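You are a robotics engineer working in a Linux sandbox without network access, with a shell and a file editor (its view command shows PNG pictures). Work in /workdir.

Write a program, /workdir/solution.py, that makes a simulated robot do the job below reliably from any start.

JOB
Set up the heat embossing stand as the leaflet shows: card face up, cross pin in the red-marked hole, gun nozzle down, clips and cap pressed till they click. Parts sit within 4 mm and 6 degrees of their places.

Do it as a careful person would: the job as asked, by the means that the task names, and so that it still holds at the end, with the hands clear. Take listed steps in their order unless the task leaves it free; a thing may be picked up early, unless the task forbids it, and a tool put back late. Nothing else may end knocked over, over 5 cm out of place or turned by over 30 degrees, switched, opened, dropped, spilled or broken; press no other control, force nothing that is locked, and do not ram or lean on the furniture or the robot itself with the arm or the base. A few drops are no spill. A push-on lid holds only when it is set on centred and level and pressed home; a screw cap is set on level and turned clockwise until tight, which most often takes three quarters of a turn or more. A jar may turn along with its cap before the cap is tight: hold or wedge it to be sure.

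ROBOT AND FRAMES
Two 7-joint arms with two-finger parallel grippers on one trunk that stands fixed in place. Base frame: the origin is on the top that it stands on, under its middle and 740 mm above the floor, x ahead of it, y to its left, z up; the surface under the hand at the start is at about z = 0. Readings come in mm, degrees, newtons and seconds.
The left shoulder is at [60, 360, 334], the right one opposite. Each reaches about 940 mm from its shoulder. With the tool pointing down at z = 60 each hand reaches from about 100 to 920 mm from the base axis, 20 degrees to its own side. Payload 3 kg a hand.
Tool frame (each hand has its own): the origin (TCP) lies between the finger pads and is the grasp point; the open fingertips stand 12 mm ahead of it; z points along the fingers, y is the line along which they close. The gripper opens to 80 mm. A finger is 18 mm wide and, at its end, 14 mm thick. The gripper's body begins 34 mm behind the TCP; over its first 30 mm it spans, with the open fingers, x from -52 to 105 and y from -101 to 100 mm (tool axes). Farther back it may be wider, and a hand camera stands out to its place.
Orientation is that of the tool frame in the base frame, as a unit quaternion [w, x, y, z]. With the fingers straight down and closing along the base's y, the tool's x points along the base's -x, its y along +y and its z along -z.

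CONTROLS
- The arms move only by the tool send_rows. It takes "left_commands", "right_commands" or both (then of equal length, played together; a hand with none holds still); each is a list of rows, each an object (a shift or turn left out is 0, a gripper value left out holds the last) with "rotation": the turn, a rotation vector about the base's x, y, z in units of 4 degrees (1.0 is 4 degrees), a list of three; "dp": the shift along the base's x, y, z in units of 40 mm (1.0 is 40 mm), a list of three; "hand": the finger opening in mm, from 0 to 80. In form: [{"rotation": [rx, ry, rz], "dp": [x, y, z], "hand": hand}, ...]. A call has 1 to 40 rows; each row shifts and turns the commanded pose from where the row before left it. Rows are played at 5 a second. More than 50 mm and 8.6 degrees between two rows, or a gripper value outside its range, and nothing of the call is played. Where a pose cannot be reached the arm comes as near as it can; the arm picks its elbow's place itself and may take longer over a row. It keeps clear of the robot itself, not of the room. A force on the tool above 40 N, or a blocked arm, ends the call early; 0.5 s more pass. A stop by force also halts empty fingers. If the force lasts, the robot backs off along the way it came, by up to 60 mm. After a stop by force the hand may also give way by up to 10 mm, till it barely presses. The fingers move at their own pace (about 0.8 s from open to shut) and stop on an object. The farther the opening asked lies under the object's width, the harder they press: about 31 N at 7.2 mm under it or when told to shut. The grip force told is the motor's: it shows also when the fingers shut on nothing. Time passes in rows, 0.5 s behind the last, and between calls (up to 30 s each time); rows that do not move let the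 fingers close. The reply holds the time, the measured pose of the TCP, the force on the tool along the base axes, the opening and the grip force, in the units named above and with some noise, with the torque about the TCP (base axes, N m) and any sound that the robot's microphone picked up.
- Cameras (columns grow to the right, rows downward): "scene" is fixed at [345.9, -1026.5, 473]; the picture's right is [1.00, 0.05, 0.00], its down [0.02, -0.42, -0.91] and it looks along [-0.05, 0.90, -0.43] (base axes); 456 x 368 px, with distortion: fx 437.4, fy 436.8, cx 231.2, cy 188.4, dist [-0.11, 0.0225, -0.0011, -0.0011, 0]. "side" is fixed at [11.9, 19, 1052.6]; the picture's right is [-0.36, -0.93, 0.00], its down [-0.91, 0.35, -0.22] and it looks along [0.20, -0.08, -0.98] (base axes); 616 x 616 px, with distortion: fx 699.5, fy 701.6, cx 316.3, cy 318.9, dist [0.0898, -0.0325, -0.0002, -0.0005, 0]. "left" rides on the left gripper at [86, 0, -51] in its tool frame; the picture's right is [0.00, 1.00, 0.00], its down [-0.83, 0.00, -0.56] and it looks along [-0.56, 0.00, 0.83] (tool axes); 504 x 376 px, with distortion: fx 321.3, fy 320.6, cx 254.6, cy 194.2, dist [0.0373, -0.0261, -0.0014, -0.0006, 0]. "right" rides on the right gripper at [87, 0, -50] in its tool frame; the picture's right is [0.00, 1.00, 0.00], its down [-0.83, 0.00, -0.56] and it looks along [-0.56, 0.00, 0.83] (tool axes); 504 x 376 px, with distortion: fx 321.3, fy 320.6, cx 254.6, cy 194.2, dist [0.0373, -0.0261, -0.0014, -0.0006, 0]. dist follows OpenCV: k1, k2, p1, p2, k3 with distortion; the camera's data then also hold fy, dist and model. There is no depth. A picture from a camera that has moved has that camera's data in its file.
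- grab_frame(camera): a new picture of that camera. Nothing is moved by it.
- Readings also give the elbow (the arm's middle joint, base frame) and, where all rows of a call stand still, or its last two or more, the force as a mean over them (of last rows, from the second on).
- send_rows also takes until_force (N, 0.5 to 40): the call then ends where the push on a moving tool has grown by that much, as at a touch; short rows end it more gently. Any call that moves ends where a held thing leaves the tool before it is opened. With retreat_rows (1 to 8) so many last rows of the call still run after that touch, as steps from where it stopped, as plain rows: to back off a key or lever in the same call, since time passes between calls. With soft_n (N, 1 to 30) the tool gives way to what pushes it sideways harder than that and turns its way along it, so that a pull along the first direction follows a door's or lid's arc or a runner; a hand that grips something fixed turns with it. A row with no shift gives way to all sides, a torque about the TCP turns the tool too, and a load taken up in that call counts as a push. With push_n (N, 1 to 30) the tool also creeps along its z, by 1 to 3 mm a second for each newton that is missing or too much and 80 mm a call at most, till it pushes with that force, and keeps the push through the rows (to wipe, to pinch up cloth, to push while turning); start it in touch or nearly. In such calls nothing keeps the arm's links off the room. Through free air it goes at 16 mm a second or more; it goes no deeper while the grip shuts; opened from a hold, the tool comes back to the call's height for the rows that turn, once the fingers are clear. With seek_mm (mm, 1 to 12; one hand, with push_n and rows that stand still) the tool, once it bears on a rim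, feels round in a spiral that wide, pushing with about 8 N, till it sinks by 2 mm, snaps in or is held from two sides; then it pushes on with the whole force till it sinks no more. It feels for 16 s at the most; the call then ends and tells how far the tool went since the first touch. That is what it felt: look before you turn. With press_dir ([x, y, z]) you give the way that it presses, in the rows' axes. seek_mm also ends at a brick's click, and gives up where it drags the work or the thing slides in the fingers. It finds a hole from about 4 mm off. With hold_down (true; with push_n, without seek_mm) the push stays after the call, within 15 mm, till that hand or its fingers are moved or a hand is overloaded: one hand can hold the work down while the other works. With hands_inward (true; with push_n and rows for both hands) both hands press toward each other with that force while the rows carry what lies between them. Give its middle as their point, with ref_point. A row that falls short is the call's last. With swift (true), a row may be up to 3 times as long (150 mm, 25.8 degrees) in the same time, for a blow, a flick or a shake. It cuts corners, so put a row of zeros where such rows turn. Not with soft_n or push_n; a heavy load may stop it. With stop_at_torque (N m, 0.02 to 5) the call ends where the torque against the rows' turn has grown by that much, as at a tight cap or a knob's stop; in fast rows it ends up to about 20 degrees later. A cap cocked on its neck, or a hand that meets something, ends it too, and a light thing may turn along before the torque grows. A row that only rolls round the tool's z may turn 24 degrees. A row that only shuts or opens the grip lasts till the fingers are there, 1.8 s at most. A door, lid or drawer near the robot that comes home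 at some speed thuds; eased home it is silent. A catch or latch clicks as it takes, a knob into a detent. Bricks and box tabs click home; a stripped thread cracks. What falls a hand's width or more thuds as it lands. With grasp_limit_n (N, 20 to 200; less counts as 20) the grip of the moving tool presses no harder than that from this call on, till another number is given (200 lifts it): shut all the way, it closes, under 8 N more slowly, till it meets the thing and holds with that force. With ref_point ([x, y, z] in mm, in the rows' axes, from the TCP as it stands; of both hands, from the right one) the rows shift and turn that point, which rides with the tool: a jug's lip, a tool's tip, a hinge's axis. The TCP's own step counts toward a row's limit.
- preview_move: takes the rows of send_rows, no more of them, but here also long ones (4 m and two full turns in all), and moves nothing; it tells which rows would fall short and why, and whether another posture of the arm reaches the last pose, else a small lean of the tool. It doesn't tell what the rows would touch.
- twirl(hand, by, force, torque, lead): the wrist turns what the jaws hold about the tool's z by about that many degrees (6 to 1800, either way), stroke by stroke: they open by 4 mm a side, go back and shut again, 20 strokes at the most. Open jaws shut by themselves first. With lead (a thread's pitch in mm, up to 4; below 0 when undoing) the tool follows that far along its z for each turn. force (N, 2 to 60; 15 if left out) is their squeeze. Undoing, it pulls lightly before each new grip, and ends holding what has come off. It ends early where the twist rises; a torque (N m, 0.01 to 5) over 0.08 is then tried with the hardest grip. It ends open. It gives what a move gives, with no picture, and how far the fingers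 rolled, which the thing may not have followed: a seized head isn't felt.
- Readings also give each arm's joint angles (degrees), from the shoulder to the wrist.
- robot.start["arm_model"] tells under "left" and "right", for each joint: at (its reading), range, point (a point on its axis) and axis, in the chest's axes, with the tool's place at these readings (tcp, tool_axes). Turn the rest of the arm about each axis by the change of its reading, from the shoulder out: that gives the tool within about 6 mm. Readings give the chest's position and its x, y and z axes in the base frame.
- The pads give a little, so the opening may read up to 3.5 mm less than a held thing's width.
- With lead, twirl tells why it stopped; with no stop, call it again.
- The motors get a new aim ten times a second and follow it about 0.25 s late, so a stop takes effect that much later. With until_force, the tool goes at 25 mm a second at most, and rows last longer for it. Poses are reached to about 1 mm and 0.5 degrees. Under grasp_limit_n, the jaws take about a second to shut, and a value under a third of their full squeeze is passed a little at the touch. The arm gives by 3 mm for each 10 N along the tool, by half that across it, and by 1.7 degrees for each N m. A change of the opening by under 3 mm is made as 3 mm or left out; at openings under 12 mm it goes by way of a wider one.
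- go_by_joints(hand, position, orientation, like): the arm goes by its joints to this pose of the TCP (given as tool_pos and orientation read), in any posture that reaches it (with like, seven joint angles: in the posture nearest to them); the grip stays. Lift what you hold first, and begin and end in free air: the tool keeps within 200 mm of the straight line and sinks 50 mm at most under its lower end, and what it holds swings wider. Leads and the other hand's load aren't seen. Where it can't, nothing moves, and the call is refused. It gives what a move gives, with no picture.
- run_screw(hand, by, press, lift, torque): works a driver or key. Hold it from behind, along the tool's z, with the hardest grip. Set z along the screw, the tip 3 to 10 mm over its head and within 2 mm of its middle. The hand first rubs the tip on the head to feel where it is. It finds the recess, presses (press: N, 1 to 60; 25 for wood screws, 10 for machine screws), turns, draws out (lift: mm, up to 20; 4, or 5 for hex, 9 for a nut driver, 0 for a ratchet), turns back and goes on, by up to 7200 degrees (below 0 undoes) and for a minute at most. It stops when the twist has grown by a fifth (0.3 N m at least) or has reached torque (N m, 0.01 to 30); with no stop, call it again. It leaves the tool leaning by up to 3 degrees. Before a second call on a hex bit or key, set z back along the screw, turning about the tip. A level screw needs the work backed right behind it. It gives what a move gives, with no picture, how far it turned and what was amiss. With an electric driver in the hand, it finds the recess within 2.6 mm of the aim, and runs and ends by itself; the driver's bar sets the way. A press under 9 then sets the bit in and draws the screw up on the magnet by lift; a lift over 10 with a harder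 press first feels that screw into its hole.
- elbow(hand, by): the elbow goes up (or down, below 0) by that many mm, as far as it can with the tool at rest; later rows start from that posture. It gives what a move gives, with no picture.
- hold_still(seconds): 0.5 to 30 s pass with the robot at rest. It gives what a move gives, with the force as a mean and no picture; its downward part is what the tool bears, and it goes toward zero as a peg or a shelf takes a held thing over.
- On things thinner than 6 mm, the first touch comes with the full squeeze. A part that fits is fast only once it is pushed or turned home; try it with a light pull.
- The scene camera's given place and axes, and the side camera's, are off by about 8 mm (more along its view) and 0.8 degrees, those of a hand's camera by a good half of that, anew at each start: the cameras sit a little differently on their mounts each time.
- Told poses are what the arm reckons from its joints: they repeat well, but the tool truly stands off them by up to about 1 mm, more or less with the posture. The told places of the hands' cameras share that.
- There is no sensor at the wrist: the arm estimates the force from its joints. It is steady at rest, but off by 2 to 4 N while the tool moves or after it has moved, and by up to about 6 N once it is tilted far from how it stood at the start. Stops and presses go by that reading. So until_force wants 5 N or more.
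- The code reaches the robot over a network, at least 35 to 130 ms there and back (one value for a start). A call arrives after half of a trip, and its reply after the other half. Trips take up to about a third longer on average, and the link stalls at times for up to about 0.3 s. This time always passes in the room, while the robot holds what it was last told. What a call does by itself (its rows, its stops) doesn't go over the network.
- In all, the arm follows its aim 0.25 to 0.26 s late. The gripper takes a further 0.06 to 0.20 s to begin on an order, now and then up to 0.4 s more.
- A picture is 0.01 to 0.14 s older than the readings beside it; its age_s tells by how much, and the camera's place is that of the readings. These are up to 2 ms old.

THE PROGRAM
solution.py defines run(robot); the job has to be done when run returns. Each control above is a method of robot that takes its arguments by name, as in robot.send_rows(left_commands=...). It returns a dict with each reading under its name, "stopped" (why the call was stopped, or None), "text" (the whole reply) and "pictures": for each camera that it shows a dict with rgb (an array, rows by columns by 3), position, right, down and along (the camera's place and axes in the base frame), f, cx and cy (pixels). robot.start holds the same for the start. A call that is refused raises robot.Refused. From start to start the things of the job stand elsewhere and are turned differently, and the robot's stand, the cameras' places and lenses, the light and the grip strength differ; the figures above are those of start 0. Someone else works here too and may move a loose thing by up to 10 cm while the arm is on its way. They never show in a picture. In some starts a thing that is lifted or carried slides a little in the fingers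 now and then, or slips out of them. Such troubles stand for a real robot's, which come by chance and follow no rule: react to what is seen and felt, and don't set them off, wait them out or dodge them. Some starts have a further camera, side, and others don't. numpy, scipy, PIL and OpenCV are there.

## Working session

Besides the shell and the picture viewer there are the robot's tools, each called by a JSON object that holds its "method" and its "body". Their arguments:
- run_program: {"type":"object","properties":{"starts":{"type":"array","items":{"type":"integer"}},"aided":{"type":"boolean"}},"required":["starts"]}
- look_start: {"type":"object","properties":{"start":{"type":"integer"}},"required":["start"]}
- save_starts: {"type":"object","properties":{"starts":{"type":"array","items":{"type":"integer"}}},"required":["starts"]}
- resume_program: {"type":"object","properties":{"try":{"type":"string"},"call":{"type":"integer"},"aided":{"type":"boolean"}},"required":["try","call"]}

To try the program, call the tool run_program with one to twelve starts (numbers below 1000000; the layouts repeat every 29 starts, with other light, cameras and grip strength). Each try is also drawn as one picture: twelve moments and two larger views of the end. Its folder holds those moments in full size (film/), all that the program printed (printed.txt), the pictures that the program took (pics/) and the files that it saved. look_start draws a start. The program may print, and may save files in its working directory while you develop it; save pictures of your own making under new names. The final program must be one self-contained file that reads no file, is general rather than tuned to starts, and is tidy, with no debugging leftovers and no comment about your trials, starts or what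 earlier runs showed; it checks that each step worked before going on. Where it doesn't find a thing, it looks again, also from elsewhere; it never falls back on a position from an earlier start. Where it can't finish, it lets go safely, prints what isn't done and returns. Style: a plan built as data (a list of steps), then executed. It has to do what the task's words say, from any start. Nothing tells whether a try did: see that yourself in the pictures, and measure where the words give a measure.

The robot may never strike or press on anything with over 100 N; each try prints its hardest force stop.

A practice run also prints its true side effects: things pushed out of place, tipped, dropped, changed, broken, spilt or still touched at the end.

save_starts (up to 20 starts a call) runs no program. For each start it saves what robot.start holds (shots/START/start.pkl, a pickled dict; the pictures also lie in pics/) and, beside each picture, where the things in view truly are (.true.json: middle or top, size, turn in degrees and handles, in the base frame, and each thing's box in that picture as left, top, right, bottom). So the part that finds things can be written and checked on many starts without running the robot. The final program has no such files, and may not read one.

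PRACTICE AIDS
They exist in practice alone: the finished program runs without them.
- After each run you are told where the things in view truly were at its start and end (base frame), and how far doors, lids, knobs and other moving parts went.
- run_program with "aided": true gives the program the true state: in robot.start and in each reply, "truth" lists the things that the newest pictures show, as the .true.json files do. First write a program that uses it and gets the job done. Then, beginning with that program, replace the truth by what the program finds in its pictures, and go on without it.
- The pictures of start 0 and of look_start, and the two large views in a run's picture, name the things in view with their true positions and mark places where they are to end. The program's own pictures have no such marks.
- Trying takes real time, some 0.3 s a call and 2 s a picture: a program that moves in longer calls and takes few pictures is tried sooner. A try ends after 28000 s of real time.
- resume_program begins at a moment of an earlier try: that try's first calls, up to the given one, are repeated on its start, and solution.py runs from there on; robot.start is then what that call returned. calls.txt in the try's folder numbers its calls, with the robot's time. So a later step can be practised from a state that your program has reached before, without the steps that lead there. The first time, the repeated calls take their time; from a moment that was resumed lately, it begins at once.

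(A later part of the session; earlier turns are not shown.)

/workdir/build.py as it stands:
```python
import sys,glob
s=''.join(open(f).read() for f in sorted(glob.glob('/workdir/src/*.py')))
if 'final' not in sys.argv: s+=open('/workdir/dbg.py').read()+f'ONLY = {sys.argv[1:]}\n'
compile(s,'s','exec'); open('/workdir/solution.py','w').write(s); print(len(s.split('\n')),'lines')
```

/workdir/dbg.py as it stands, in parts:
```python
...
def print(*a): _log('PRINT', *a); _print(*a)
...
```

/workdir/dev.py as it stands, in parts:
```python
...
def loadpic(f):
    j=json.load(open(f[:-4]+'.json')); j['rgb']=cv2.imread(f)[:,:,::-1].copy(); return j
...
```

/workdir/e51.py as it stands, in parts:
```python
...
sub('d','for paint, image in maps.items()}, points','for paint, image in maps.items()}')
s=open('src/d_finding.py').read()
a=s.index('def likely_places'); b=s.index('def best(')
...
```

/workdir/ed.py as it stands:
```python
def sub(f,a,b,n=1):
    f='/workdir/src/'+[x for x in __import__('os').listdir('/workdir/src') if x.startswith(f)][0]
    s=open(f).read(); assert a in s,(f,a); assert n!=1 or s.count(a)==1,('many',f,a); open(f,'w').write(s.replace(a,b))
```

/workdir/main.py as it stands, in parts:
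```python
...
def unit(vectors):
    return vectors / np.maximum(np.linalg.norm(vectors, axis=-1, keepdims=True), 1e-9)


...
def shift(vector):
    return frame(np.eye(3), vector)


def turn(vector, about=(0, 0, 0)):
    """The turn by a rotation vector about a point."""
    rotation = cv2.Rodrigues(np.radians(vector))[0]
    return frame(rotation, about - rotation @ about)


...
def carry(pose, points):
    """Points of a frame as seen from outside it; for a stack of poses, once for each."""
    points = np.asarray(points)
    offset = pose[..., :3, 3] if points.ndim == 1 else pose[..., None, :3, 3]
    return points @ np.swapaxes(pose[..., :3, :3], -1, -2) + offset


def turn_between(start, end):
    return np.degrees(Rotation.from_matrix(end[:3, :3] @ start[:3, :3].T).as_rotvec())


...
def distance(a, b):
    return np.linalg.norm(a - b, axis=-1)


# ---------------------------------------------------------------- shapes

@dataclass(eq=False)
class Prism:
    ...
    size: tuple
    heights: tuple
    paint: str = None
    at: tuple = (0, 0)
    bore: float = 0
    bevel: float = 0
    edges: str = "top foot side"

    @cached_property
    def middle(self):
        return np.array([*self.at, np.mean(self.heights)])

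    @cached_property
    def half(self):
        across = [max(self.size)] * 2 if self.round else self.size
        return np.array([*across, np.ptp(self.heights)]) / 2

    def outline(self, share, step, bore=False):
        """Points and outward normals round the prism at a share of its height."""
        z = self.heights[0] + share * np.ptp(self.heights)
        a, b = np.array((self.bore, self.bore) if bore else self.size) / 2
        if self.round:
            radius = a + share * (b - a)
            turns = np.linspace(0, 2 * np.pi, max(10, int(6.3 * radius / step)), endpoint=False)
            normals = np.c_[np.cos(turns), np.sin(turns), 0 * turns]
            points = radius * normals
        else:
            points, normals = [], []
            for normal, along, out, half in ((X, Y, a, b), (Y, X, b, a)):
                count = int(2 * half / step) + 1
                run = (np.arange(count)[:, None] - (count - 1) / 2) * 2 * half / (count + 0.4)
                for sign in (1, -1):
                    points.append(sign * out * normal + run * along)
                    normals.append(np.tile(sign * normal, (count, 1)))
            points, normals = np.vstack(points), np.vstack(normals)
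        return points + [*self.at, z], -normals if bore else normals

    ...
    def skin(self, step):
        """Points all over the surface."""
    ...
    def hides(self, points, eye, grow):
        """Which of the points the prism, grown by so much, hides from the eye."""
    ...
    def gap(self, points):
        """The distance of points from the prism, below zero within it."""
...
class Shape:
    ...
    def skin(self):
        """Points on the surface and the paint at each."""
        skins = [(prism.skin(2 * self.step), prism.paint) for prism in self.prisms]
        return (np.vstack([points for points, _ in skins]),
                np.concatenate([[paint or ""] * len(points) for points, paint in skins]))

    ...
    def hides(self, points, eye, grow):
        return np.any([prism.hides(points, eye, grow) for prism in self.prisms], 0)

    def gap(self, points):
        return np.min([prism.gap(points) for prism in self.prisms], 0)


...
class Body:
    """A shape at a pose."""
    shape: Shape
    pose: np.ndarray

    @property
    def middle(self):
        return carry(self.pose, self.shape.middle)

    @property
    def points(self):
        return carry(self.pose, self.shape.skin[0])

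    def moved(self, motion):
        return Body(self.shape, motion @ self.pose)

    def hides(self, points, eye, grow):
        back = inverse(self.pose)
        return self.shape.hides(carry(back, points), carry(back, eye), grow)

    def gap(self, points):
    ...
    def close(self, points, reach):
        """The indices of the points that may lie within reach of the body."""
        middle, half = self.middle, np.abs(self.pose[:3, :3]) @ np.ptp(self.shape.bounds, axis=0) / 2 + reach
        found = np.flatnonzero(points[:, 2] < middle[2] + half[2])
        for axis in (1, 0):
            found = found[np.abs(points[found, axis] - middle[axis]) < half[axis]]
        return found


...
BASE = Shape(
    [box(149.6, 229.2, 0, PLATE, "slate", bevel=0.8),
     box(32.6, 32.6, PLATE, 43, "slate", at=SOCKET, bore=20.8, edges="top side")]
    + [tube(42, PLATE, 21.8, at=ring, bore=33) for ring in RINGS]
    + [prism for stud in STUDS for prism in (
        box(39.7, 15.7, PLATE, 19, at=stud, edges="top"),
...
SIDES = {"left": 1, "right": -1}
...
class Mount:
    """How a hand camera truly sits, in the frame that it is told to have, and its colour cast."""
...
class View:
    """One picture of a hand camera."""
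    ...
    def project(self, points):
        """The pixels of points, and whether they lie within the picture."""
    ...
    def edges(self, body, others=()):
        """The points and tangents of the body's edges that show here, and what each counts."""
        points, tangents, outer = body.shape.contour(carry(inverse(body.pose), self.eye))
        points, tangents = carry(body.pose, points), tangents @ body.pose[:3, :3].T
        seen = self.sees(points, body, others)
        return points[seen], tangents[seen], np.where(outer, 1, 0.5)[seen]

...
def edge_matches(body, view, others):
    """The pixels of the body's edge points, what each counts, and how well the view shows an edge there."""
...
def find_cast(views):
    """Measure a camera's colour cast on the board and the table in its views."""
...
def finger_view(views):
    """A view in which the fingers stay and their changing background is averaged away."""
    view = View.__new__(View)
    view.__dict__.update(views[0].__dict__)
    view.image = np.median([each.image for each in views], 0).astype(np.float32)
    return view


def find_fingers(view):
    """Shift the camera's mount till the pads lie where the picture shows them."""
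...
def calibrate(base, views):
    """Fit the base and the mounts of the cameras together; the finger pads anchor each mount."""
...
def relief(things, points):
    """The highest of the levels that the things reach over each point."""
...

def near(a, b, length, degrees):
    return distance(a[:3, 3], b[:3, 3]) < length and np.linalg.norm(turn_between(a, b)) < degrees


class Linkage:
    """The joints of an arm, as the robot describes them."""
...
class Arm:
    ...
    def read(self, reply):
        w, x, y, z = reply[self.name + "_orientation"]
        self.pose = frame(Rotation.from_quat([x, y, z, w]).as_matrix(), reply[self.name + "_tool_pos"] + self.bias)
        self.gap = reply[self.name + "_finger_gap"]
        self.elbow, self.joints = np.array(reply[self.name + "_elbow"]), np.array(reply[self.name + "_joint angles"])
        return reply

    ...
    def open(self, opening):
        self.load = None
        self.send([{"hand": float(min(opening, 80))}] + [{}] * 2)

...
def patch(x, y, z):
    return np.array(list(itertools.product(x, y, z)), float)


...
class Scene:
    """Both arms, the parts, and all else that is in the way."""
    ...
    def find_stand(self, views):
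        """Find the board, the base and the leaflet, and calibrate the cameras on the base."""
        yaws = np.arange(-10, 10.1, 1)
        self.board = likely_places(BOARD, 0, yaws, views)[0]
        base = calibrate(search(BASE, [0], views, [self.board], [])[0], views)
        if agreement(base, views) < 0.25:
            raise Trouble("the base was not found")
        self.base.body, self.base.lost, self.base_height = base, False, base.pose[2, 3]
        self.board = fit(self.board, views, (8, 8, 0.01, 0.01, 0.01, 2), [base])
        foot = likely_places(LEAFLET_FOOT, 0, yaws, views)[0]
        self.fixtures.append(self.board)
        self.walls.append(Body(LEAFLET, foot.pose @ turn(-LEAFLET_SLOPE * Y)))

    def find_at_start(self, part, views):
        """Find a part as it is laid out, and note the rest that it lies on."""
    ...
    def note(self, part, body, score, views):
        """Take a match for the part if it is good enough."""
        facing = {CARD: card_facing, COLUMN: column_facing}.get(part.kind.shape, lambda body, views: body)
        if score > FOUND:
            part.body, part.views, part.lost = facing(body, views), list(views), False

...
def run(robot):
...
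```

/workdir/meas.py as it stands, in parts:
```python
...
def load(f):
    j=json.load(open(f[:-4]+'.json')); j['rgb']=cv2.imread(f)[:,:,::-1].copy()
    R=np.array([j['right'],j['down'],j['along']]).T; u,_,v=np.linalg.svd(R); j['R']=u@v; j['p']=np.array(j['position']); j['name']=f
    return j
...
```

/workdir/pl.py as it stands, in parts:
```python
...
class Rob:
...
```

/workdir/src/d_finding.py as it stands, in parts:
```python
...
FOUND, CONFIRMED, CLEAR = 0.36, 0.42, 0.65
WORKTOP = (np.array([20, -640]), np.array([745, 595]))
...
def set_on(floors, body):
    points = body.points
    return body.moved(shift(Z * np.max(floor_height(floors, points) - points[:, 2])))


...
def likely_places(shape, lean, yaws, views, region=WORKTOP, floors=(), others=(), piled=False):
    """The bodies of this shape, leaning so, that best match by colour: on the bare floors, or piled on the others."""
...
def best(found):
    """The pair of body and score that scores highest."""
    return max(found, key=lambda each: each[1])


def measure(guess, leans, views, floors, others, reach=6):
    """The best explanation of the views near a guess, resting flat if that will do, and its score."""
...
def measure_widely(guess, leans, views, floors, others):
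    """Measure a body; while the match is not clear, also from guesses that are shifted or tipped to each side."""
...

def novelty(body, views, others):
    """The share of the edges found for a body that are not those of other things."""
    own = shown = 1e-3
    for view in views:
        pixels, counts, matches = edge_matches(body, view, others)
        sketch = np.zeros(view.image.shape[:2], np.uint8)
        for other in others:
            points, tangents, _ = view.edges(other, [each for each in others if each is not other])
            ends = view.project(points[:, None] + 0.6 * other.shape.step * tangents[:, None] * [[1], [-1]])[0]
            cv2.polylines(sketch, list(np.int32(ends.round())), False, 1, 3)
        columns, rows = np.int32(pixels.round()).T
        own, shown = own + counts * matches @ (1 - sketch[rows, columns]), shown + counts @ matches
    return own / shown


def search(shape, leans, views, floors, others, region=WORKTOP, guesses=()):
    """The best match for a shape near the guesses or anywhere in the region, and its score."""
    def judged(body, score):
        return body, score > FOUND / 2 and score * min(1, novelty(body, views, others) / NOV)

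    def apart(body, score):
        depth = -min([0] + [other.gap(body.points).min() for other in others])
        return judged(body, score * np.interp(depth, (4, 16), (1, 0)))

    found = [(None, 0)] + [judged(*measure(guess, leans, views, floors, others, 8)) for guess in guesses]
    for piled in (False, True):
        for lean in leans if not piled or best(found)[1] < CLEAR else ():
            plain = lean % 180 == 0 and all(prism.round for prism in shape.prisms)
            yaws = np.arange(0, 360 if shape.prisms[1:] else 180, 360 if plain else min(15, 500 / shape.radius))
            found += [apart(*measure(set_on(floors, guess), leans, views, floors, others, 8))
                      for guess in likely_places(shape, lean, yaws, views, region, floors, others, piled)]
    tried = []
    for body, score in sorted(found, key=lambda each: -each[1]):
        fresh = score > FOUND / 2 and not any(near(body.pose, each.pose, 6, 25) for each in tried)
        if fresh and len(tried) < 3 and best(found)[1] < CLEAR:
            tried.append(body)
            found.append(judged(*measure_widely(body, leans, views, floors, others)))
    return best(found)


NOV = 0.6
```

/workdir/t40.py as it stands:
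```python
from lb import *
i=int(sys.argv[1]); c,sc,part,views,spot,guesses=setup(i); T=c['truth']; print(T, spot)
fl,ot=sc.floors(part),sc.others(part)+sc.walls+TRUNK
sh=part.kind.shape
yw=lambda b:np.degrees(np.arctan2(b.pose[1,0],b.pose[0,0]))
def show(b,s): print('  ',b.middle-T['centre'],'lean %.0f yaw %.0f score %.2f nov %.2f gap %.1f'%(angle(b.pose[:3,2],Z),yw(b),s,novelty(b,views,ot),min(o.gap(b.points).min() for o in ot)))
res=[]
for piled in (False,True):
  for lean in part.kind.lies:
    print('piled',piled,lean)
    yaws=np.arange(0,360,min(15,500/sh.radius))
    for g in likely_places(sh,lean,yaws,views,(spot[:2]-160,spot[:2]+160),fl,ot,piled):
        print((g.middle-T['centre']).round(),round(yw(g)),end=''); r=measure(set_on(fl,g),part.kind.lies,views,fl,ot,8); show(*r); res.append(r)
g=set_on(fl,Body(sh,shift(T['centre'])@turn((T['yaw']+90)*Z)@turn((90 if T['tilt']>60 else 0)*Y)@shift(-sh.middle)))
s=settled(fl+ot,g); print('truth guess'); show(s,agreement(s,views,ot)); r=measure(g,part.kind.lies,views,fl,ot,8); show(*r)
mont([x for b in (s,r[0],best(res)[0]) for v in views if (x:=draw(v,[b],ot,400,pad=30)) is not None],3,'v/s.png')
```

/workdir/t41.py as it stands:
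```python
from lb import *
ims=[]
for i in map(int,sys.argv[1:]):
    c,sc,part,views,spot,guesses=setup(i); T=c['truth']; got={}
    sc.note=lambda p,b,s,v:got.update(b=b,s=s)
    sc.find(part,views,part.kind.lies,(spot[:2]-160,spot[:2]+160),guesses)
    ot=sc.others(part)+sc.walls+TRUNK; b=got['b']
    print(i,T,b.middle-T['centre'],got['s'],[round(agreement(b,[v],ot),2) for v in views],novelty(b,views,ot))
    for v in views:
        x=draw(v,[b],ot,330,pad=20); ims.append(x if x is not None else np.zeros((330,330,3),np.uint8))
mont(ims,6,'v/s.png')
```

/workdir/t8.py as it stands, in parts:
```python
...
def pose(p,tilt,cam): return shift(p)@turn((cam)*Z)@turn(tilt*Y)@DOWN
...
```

```bash
cd /workdir; cat > e55.py <<'EOF'
s=open('src/d_finding.py').read()
a=s.index('def search(')
s=s[:a]+'''def search(shape, leans, views, floors, others, region=WORKTOP, guesses=()):
    """The best match for a shape near the guesses or anywhere in the region, and its score.

    A match counts the less, the more it borrows its edges from other things or, away from the guesses, sinks into them.
    """
    def judged(body, score):
        if score < FOUND / 2:
            return body, 0
        if others and all(distance(body.middle, guess.middle) > 10 for guess in guesses):
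            score *= np.interp(min(other.gap(body.points).min() for other in others), (-16, -4), (0, 1))
        return body, score * min(1, novelty(body, views, others) / 0.6)

    found = [(None, 0)] + [judged(*measure(guess, leans, views, floors, others, 8)) for guess in guesses]
    for piled in (False, True):
        for lean in () if piled and best(found)[1] > CLEAR else leans:
            plain = lean % 180 == 0 and all(prism.round for prism in shape.prisms)
            yaws = np.arange(0, 360 if shape.prisms[1:] else 180, 360 if plain else min(15, 500 / shape.radius))
            found += [judged(*measure(set_on(floors, guess), leans, views, floors, others, 8))
                      for guess in likely_places(shape, lean, yaws, views, region, floors, others, piled)]
    tried = []
    for body, score in sorted(found, key=lambda each: -each[1]):
        fresh = score > FOUND / 2 and not any(near(body.pose, pose, 6, 25) for pose in tried)
        if fresh and len(tried) < 3 and best(found)[1] < CLEAR:
            tried.append(body.pose)
            found.append(judged(*measure_widely(body, leans, views, floors, others)))
    return best(found)

'''
open('src/d_finding.py','w').write(s)
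from ed import sub
t='''def near(a, b, length, degrees):
    return distance(a[:3, 3], b[:3, 3]) < length and np.linalg.norm(turn_between(a, b)) < degrees


'''
sub('e',t,'')
sub('a','# ---------------------------------------------------------------- shapes\n',t+'# ---------------------------------------------------------------- shapes\n')
EOF
python3 e55.py; export OMP_NUM_THREADS=1 OPENBLAS_NUM_THREADS=1; time python3 lb.py
```

```text
13 040_start0 copper pot ok score 0.58 e[ 1.4 -1.6 -0.4] lean 0/0 24s
16 040_start1 copper pot ok score 0.50 e[ 0.4  0.  -0.2] lean 180/180 16s
18 040_start12 first clip ok score 0.56 e[ 0.1 -0.3 -1.3] lean 38/42 21s
24 040_start3 pin ok score 0.58 e[ 0.3 -0.6 -0. ] lean 90/91 16s
40 042_start10 holder MISS score 0.35 e[-0.3  4.5 -7. ] lean 0/90 20s
41 042_start10 holder away score 0.07 e[  15.9 -274.5   21.5] lean 16/90 12s
42 042_start14 holder MISS score 0.27 e[-15.2  34.5   4. ] lean 0/12 23s
43 042_start14 holder FALSE score 0.43 e[-21.5 -62.4   4.3] lean 10/12 19s
45 042_start15 holder MISS score 0.12 e[   1.8  -95.6 -107. ] lean 0/33 13s
46 042_start15 holder MISS score 0.09 e[  26.4 -105.1 -116.1] lean 10/33 13s
50 042_start6 cap FALSE score 0.72 e[-0.5 -0.3  0.9] lean 98/84 4s
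60 042_start9 cap MISS score 0.18 e[ -2.    1.3 -90.8] lean 0/3 16s
61 042_start9 cap MISS score 0.36 e[  84.2   -9.4 -103.7] lean 90/3 21s
67 047_start107 copper pot ok score 0.54 e[-1.7 -1.5 -0.2] lean 88/88 16s
82 050_start128 card away score 0.11 e[ 104.4 -252.3   -1.1] lean 0/17 8s
{'ok': 79, 'away': 2, 'MISS': 6, 'FALSE': 2} mean cpu 8.4
real	6m22.668s
user	12m34.858s
sys	0m1.214s
```

```bash
cd /workdir; cat > sv.py <<'EOF'
"sv.py run-glob: replay the survey of recorded runs and compare with the truth"
from pl import *
from multiprocessing import Pool
NAMES = {'tile': 'white tile', 'card': 'powdered card', 'column': 'square column', 'pin': 'cross pin', 'holder': 'holder arm', 'cap': 'column cap','gun': 'heat gun', 'first clip': 'red clip', 'second clip': 'red clip'}
def one(run):
    s=int(run.split('start')[1]); t0=time.process_time(); sc=Scene(Rob(s%29))
    files=sorted([f for f in glob.glob(f'runs/{run}/pics/*.png') if not os.path.basename(f).startswith('000_')],key=lambda f:int(os.path.basename(f).split('_')[0]))[:12]
    R=pickle.load(open(f'runs/{run}/rec.pkl','rb')); M={h:Mount() for h in SIDES}
    views=[View(loadpic(f),R['views'][i]['gap'],M[f.split('_')[-1][:-4]]) for i,f in enumerate(files)]
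    for m in M.values():
        own=[v for v in views[:8] if v.mount is m]; find_cast(own); find_fingers(finger_view(own))
    sc.find_stand(views); got={}; note=sc.note
    sc.note=lambda p,b,s,v:(got.update({p.name:s}),note(p,b,s,v))
    for p in sc.parts.values(): sc.find_at_start(p,views)
    d=pickle.load(open(f'scenes/{s%29}.pkl','rb')); out=''
    for k,p in sc.parts.items():
        if p.lost: out+=f' {k}:LOST'; continue
        e=min(distance(p.body.middle,Body(p.kind.shape,q).middle) for j,q in d['poses'].items() if j==k or 'clip' in j and 'clip' in k)
        if e>4 or got[k]<0.6: out+=f' {k}:e{e:.0f},s{got[k]:.2f}'
    lf=sc.walls[-1].pose[:3,3]-d['leaflet'][:3,3]
    return f'{run} {time.process_time()-t0:.0f}s board{(sc.board.pose-d["board"])[:3,3].round(1)} leaflet{lf.round()}{out}'
if __name__=='__main__':
    runs=[d[5:] for g in sys.argv[1:] for d in sorted(glob.glob('runs/'+g))]
    with Pool(2) as p:
        for r in p.imap(one,runs): print(r,flush=True)
EOF
export OMP_NUM_THREADS=1 OPENBLAS_NUM_THREADS=1; time timeout 560 python3 sv.py '050_*'
```

```text
050_start116 64s board[-1.3 -0.1 -0. ] leaflet[2. 1. 0.]
050_start124 98s board[ 0.3  0.3 -0. ] leaflet[5. 1. 0.]
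050_start125 109s board[-0.8 -0.1 -0. ] leaflet[5. 4. 0.] column:e1,s0.53
050_start126 118s board[-0.   0.9 -0. ] leaflet[5. 4. 0.]
050_start127 127s board[0.3 0.4 0. ] leaflet[ 2. -2.  0.]
050_start128 79s board[-2.  -0.5 -0. ] leaflet[2. 1. 0.]
050_start129 90s board[ 0.9 -0.7 -0. ] leaflet[ 5. -2.  0.]
050_start130 102s board[-0. -0. -0.] leaflet[ 2. -2.  0.] column:e1,s0.59
050_start131 103s board[ 0.1 -0.2  0. ] leaflet[ 2. -2.  0.]
050_start132 104s board[-0.9 -0.3  0. ] leaflet[2. 1. 0.]
real	9m20.013s
user	0m0.398s
sys	0m0.073s
```

```bash
cd /workdir; export OMP_NUM_THREADS=1 OPENBLAS_NUM_THREADS=1; python3 - <<'EOF'
from sv import *
import cProfile,pstats
pr=cProfile.Profile(); print(pr.runcall(one,'050_start126')); pstats.Stats(pr).sort_stats('cumtime').print_stats(28)
EOF
```

```text
050_start126 151s board[-0.   0.9 -0. ] leaflet[5. 4. 0.]
         85318513 function calls (85318001 primitive calls) in 170.181 seconds

   Ordered by: cumulative time
   List reduced from 517 to 28 due to restriction <28>

   ncalls  tottime  percall  cumtime  percall filename:lineno(function)
    32902    0.685    0.000   98.329    0.003 /workdir/main.py:610(edges)
      551    0.008    0.000   92.461    0.168 /workdir/main.py:901(rated)
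      739    0.295    0.000   75.381    0.102 /workdir/main.py:654(fit)
    35556    3.487    0.000   73.189    0.002 /workdir/main.py:576(sees)
   202824    0.276    0.000   59.401    0.000 /workdir/main.py:287(hides)
   716853   15.026    0.000   56.967    0.000 /workdir/main.py:187(hides)
   202824    0.770    0.000   55.437    0.000 /workdir/main.py:263(hides)
      6/3    0.001    0.000   46.781   15.594 /workdir/main.py:965(search)
   835141   12.552    0.000   40.479    0.000 /workdir/main.py:178(crossing)
    32902    0.588    0.000   38.352    0.001 /workdir/main.py:259(contour)
        1    0.001    0.001   38.061   38.061 /workdir/main.py:1301(find_stand)
   132684    6.877    0.000   37.751    0.000 /workdir/main.py:142(contour)
   153/52    0.006    0.000   37.476    0.721 /workdir/main.py:893(measure)
        6    0.001    0.000   35.026    5.838 /workdir/main.py:920(measure_widely)
  4762877   32.742    0.000   32.742    0.000 {method 'reduce' of 'numpy.ufunc' objects}
      104    0.001    0.000   32.669    0.314 /workdir/main.py:970(judged)
       91    0.286    0.003   32.505    0.357 /workdir/main.py:950(novelty)
       21    0.060    0.003   22.885    1.090 /workdir/main.py:860(likely_places)
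      552    0.098    0.000   17.241    0.031 /workdir/main.py:696(agreement)
   239065    5.725    0.000   15.666    0.000 /workdir/main.py:106(outline)
     3470    0.039    0.000   13.608    0.004 /workdir/main.py:685(edge_matches)
  1271516    4.880    0.000   12.263    0.000 /workdir/main.py:31(dot)
      5/2    0.000    0.000   11.292    5.646 /workdir/main.py:1314(find_at_start)
      5/2    0.000    0.000   11.292    5.646 /workdir/main.py:1329(find)
       21    0.429    0.020   11.064    0.527 /workdir/main.py:830(seen_from_above)
   112631    5.389    0.000   10.434    0.000 /workdir/main.py:564(project)
   524458    0.223    0.000   10.169    0.000 {method 'max' of 'numpy.ndarray' objects}
```

```bash
cd /workdir; cat > e56.py <<'EOF'
from ed import sub
sub('a','''    def outline(self, share''','''    @cache
    def outline(self, share''')
sub('a','''    @property
    def middle(self):
        return carry(self.pose, self.shape.middle)

    @property
    def points(self):
        return carry(self.pose, self.shape.skin[0])
''','''    @cached_property
    def middle(self):
        return carry(self.pose, self.shape.middle)

    @cached_property
    def half(self):
        """How far the body may reach from its middle along each axis."""
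        return np.abs(self.pose[:3, :3]) @ np.ptp(self.shape.bounds, axis=0) / 2

    @cached_property
    def points(self):
        return carry(self.pose, self.shape.skin[0])
''')
sub('a','''        middle, half = self.middle, np.abs(self.pose[:3, :3]) @ np.ptp(self.shape.bounds, axis=0) / 2 + reach
''','''        middle, half = self.middle, self.half + reach
''')
sub('c','''        for other in others:
            ray = unit(other.middle - eye)
            if distance(points - eye, (points - eye) @ ray[:, None] * ray).min() < 1.6 * other.shape.radius:
                seen &= ~other.hides(points, eye, -0.1)
''','''        shares = np.linspace(0, 1, 25)[:, None]
        lows, highs = (end + shares * (eye - end) for end in (points.min(0), points.max(0)))
        lows, highs = np.minimum(lows[:-1], lows[1:]), np.maximum(highs[:-1], highs[1:])
        for other in others:
            if ((lows < other.middle + other.half) & (highs > other.middle - other.half)).all(1).any():
                seen &= ~other.hides(points, eye, -0.1)
''')
s=open('src/d_finding.py').read()
a=s.index('def novelty('); b=s.index('def search(')
s=s[:a]+'''def sketch(view, bodies):
    """A mask of the pixels where the view shows the edges of these bodies."""
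    mask = np.zeros(view.image.shape[:2], np.uint8)
    for body in bodies:
        points, tangents, _ = view.edges(body, [other for other in bodies if other is not body])
        ends = view.project(points[:, None] + 0.6 * body.shape.step * tangents[:, None] * [[1], [-1]])[0]
        cv2.polylines(mask, list(np.int32(ends.round())), False, 1, 3)
    return mask


def novelty(body, sketches, others):
    """The share of the edges found for a body that the sketches of the views do not hold."""
    own = shown = 1e-3
    for view, mask in sketches.items():
        pixels, counts, matches = edge_matches(body, view, others)
        columns, rows = np.int32(pixels.round()).T
        own, shown = own + counts * matches @ (1 - mask[rows, columns]), shown + counts @ matches
    return own / shown


'''+s[b:]
open('src/d_finding.py','w').write(s)
sub('d','novelty(body, views, others) / 0.6)\n\n','novelty(body, sketches, others) / 0.6)\n\n    sketches = {view: sketch(view, others) for view in views}\n')
sub('d','        if others and all(distance','        if all(distance')
sub('f','''        base = calibrate(search(BASE, [0], views, [self.board], [])[0], views)
''','''        guesses = likely_places(BASE, 0, np.arange(0, 360, 3), views, floors=[self.board])
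        base = calibrate(best([measure(guess, [0], views, [self.board], [], 8) for guess in guesses])[0], views)
''')
EOF
python3 e56.py; sed -i 's/novelty(b,views,ot)/novelty(b,{v:sketch(v,ot) for v in views},ot)/' t40.py t41.py; export OMP_NUM_THREADS=1 OPENBLAS_NUM_THREADS=1; python3 - <<'EOF'
from sv import *
import cProfile,pstats
pr=cProfile.Profile(); print(pr.runcall(one,'050_start126')); pstats.Stats(pr).sort_stats('tottime').print_stats(12)
EOF
```

```text
050_start126 59s board[-0.   0.9 -0. ] leaflet[5. 4. 0.]
         28602590 function calls (28601946 primitive calls) in 68.841 seconds

   Ordered by: internal time
   List reduced from 520 to 12 due to restriction <12>

   ncalls  tottime  percall  cumtime  percall filename:lineno(function)
  1458274   13.815    0.000   13.815    0.000 {method 'reduce' of 'numpy.ufunc' objects}
   187075    4.207    0.000   17.166    0.000 /workdir/main.py:188(hides)
   201288    4.057    0.000   12.720    0.000 /workdir/main.py:179(crossing)
    75697    3.579    0.000    6.850    0.000 /workdir/main.py:570(project)
      947    3.187    0.003    3.187    0.003 {filter2D}
    53649    3.072    0.000    9.601    0.000 /workdir/main.py:143(contour)
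    15807    1.747    0.000    5.984    0.000 /workdir/main.py:625(search)
   212477    1.524    0.000    1.851    0.000 /workdir/main.py:55(carry)
    49901    1.419    0.000    1.419    0.000 {remap}
```

```bash
cd /workdir; cat > e57.py <<'EOF'
from ed import sub
sub('a','from scipy.optimize import linprog\n','')
sub('d','''    for _ in range(2):
        points = body.points
        x, y, _ = (points - body.middle).T
        rise, *tips = linprog([1, 0, 0], np.c_[-np.ones(len(x)), -y, x], points[:, 2] - relief(things, points),
                              bounds=[(None, None), (-0.25, 0.25), (-0.25, 0.25)]).x
        body = body.moved(shift(rise * Z) @ turn(np.degrees([*tips, 0]), body.middle))
    return body
''','''    tips = patch(range(-14, 15), range(-14, 15), [0])
    for _ in range(2):
        lifts = np.radians(tips) @ np.cross(body.points - body.middle, Z).T
        rises = (relief(things, body.points) - body.points[:, 2] - lifts).max(1)
        lowest = np.argmin(rises + 0.01 * distance(tips, 0))
        body = body.moved(shift(rises[lowest] * Z) @ turn(tips[lowest], body.middle))
    return body
''')
t='''def patch(x, y, z):
    return np.array(list(itertools.product(x, y, z)), float)


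'''
sub('f',t,'')
sub('a','def near(',t+'def near(')
EOF
python3 e57.py; export OMP_NUM_THREADS=1 OPENBLAS_NUM_THREADS=1; python3 t40.py 81 | tail -3; time python3 lb.py
```

```text
truth guess
   [-0.    0.    8.79] lean 30 yaw 35 score 0.22 nov 0.73 gap 0.5
   [-1.33  0.37  0.21] lean 18 yaw 38 score 0.71 nov 0.74 gap 0.4
13 040_start0 copper pot ok score 0.58 e[ 1.4 -1.6 -0.4] lean 0/0 14s
16 040_start1 copper pot ok score 0.50 e[ 0.4  0.  -0.2] lean 180/180 8s
18 040_start12 first clip ok score 0.56 e[ 0.1 -0.3 -1.3] lean 38/42 13s
24 040_start3 pin ok score 0.58 e[ 0.3 -0.6 -0. ] lean 90/91 9s
40 042_start10 holder MISS score 0.35 e[-0.3  4.5 -7. ] lean 0/90 9s
41 042_start10 holder away score 0.08 e[  30.7 -233.1   38.3] lean 0/90 6s
42 042_start14 holder MISS score 0.27 e[-15.4  34.7   4. ] lean 0/12 13s
43 042_start14 holder FALSE score 0.43 e[-21.5 -62.4   4.3] lean 10/12 12s
45 042_start15 holder MISS score 0.12 e[   1.8  -95.6 -107. ] lean 0/33 8s
46 042_start15 holder MISS score 0.14 e[ -23.3 -102.5 -120.2] lean 0/33 8s
50 042_start6 cap FALSE score 0.72 e[-0.5 -0.3  0.9] lean 98/84 2s
60 042_start9 cap MISS score 0.18 e[ -2.    1.3 -90.8] lean 0/3 8s
61 042_start9 cap MISS score 0.35 e[  84.1   -8.7 -103.2] lean 95/3 12s
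67 047_start107 copper pot ok score 0.54 e[-1.7 -1.5 -0.2] lean 88/88 8s
82 050_start128 card away score 0.11 e[ 104.4 -252.3   -1.1] lean 0/17 4s
{'ok': 79, 'away': 2, 'MISS': 6, 'FALSE': 2} mean cpu 4.2
real	3m15.180s
user	6m24.648s
sys	0m1.173s
```

```bash
cd /workdir; cat > e58.py <<'EOF'
from ed import sub
sub('d','rises = (relief(things, body.points) - body.points[:, 2] - lifts).max(1)','rises = np.quantile(relief(things, body.points) - body.points[:, 2] - lifts, 0.98, axis=1)')
EOF
python3 e58.py; export OMP_NUM_THREADS=1 OPENBLAS_NUM_THREADS=1; python3 t40.py 81 | tail -3; python3 lb.py 12 18 23 36 58 76 81 28; python3 build.py
```

```text
truth guess
   [ 0.   -0.   -1.44] lean 16 yaw 40 score 0.57 nov 0.77 gap -1.2
   [-1.33  0.37  0.21] lean 18 yaw 38 score 0.71 nov 0.74 gap 0.4
12 039_start19 tile ok score 0.70 e[ 0.5 -0.5 -0.8] lean 8/9 1s
18 040_start12 first clip FALSE score 0.55 e[ -9.5   0.3 -12. ] lean 140/42 14s
23 040_start3 tile ok score 0.74 e[ 1.5 -0.  -0.7] lean 7/9 1s
36 041_start6 tile ok score 0.77 e[-2.3 -0.3 -0.2] lean 14/14 1s
58 042_start9 holder ok score 0.74 e[ 2.2 -0.2 -0.9] lean 19/19 3s
76 049_start121 tile ok score 0.77 e[-0.1 -1.5 -0.2] lean 8/8 1s
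81 050_start128 card ok score 0.71 e[-1.4  0.5 -0.2] lean 17/17 2s
28 040_start4 silver pot ok score 0.86 e[-0.  -0.3 -1. ] lean 88/88 6s
{'ok': 7, 'away': 0, 'MISS': 0, 'FALSE': 1} mean cpu 3.9
2226 lines
```

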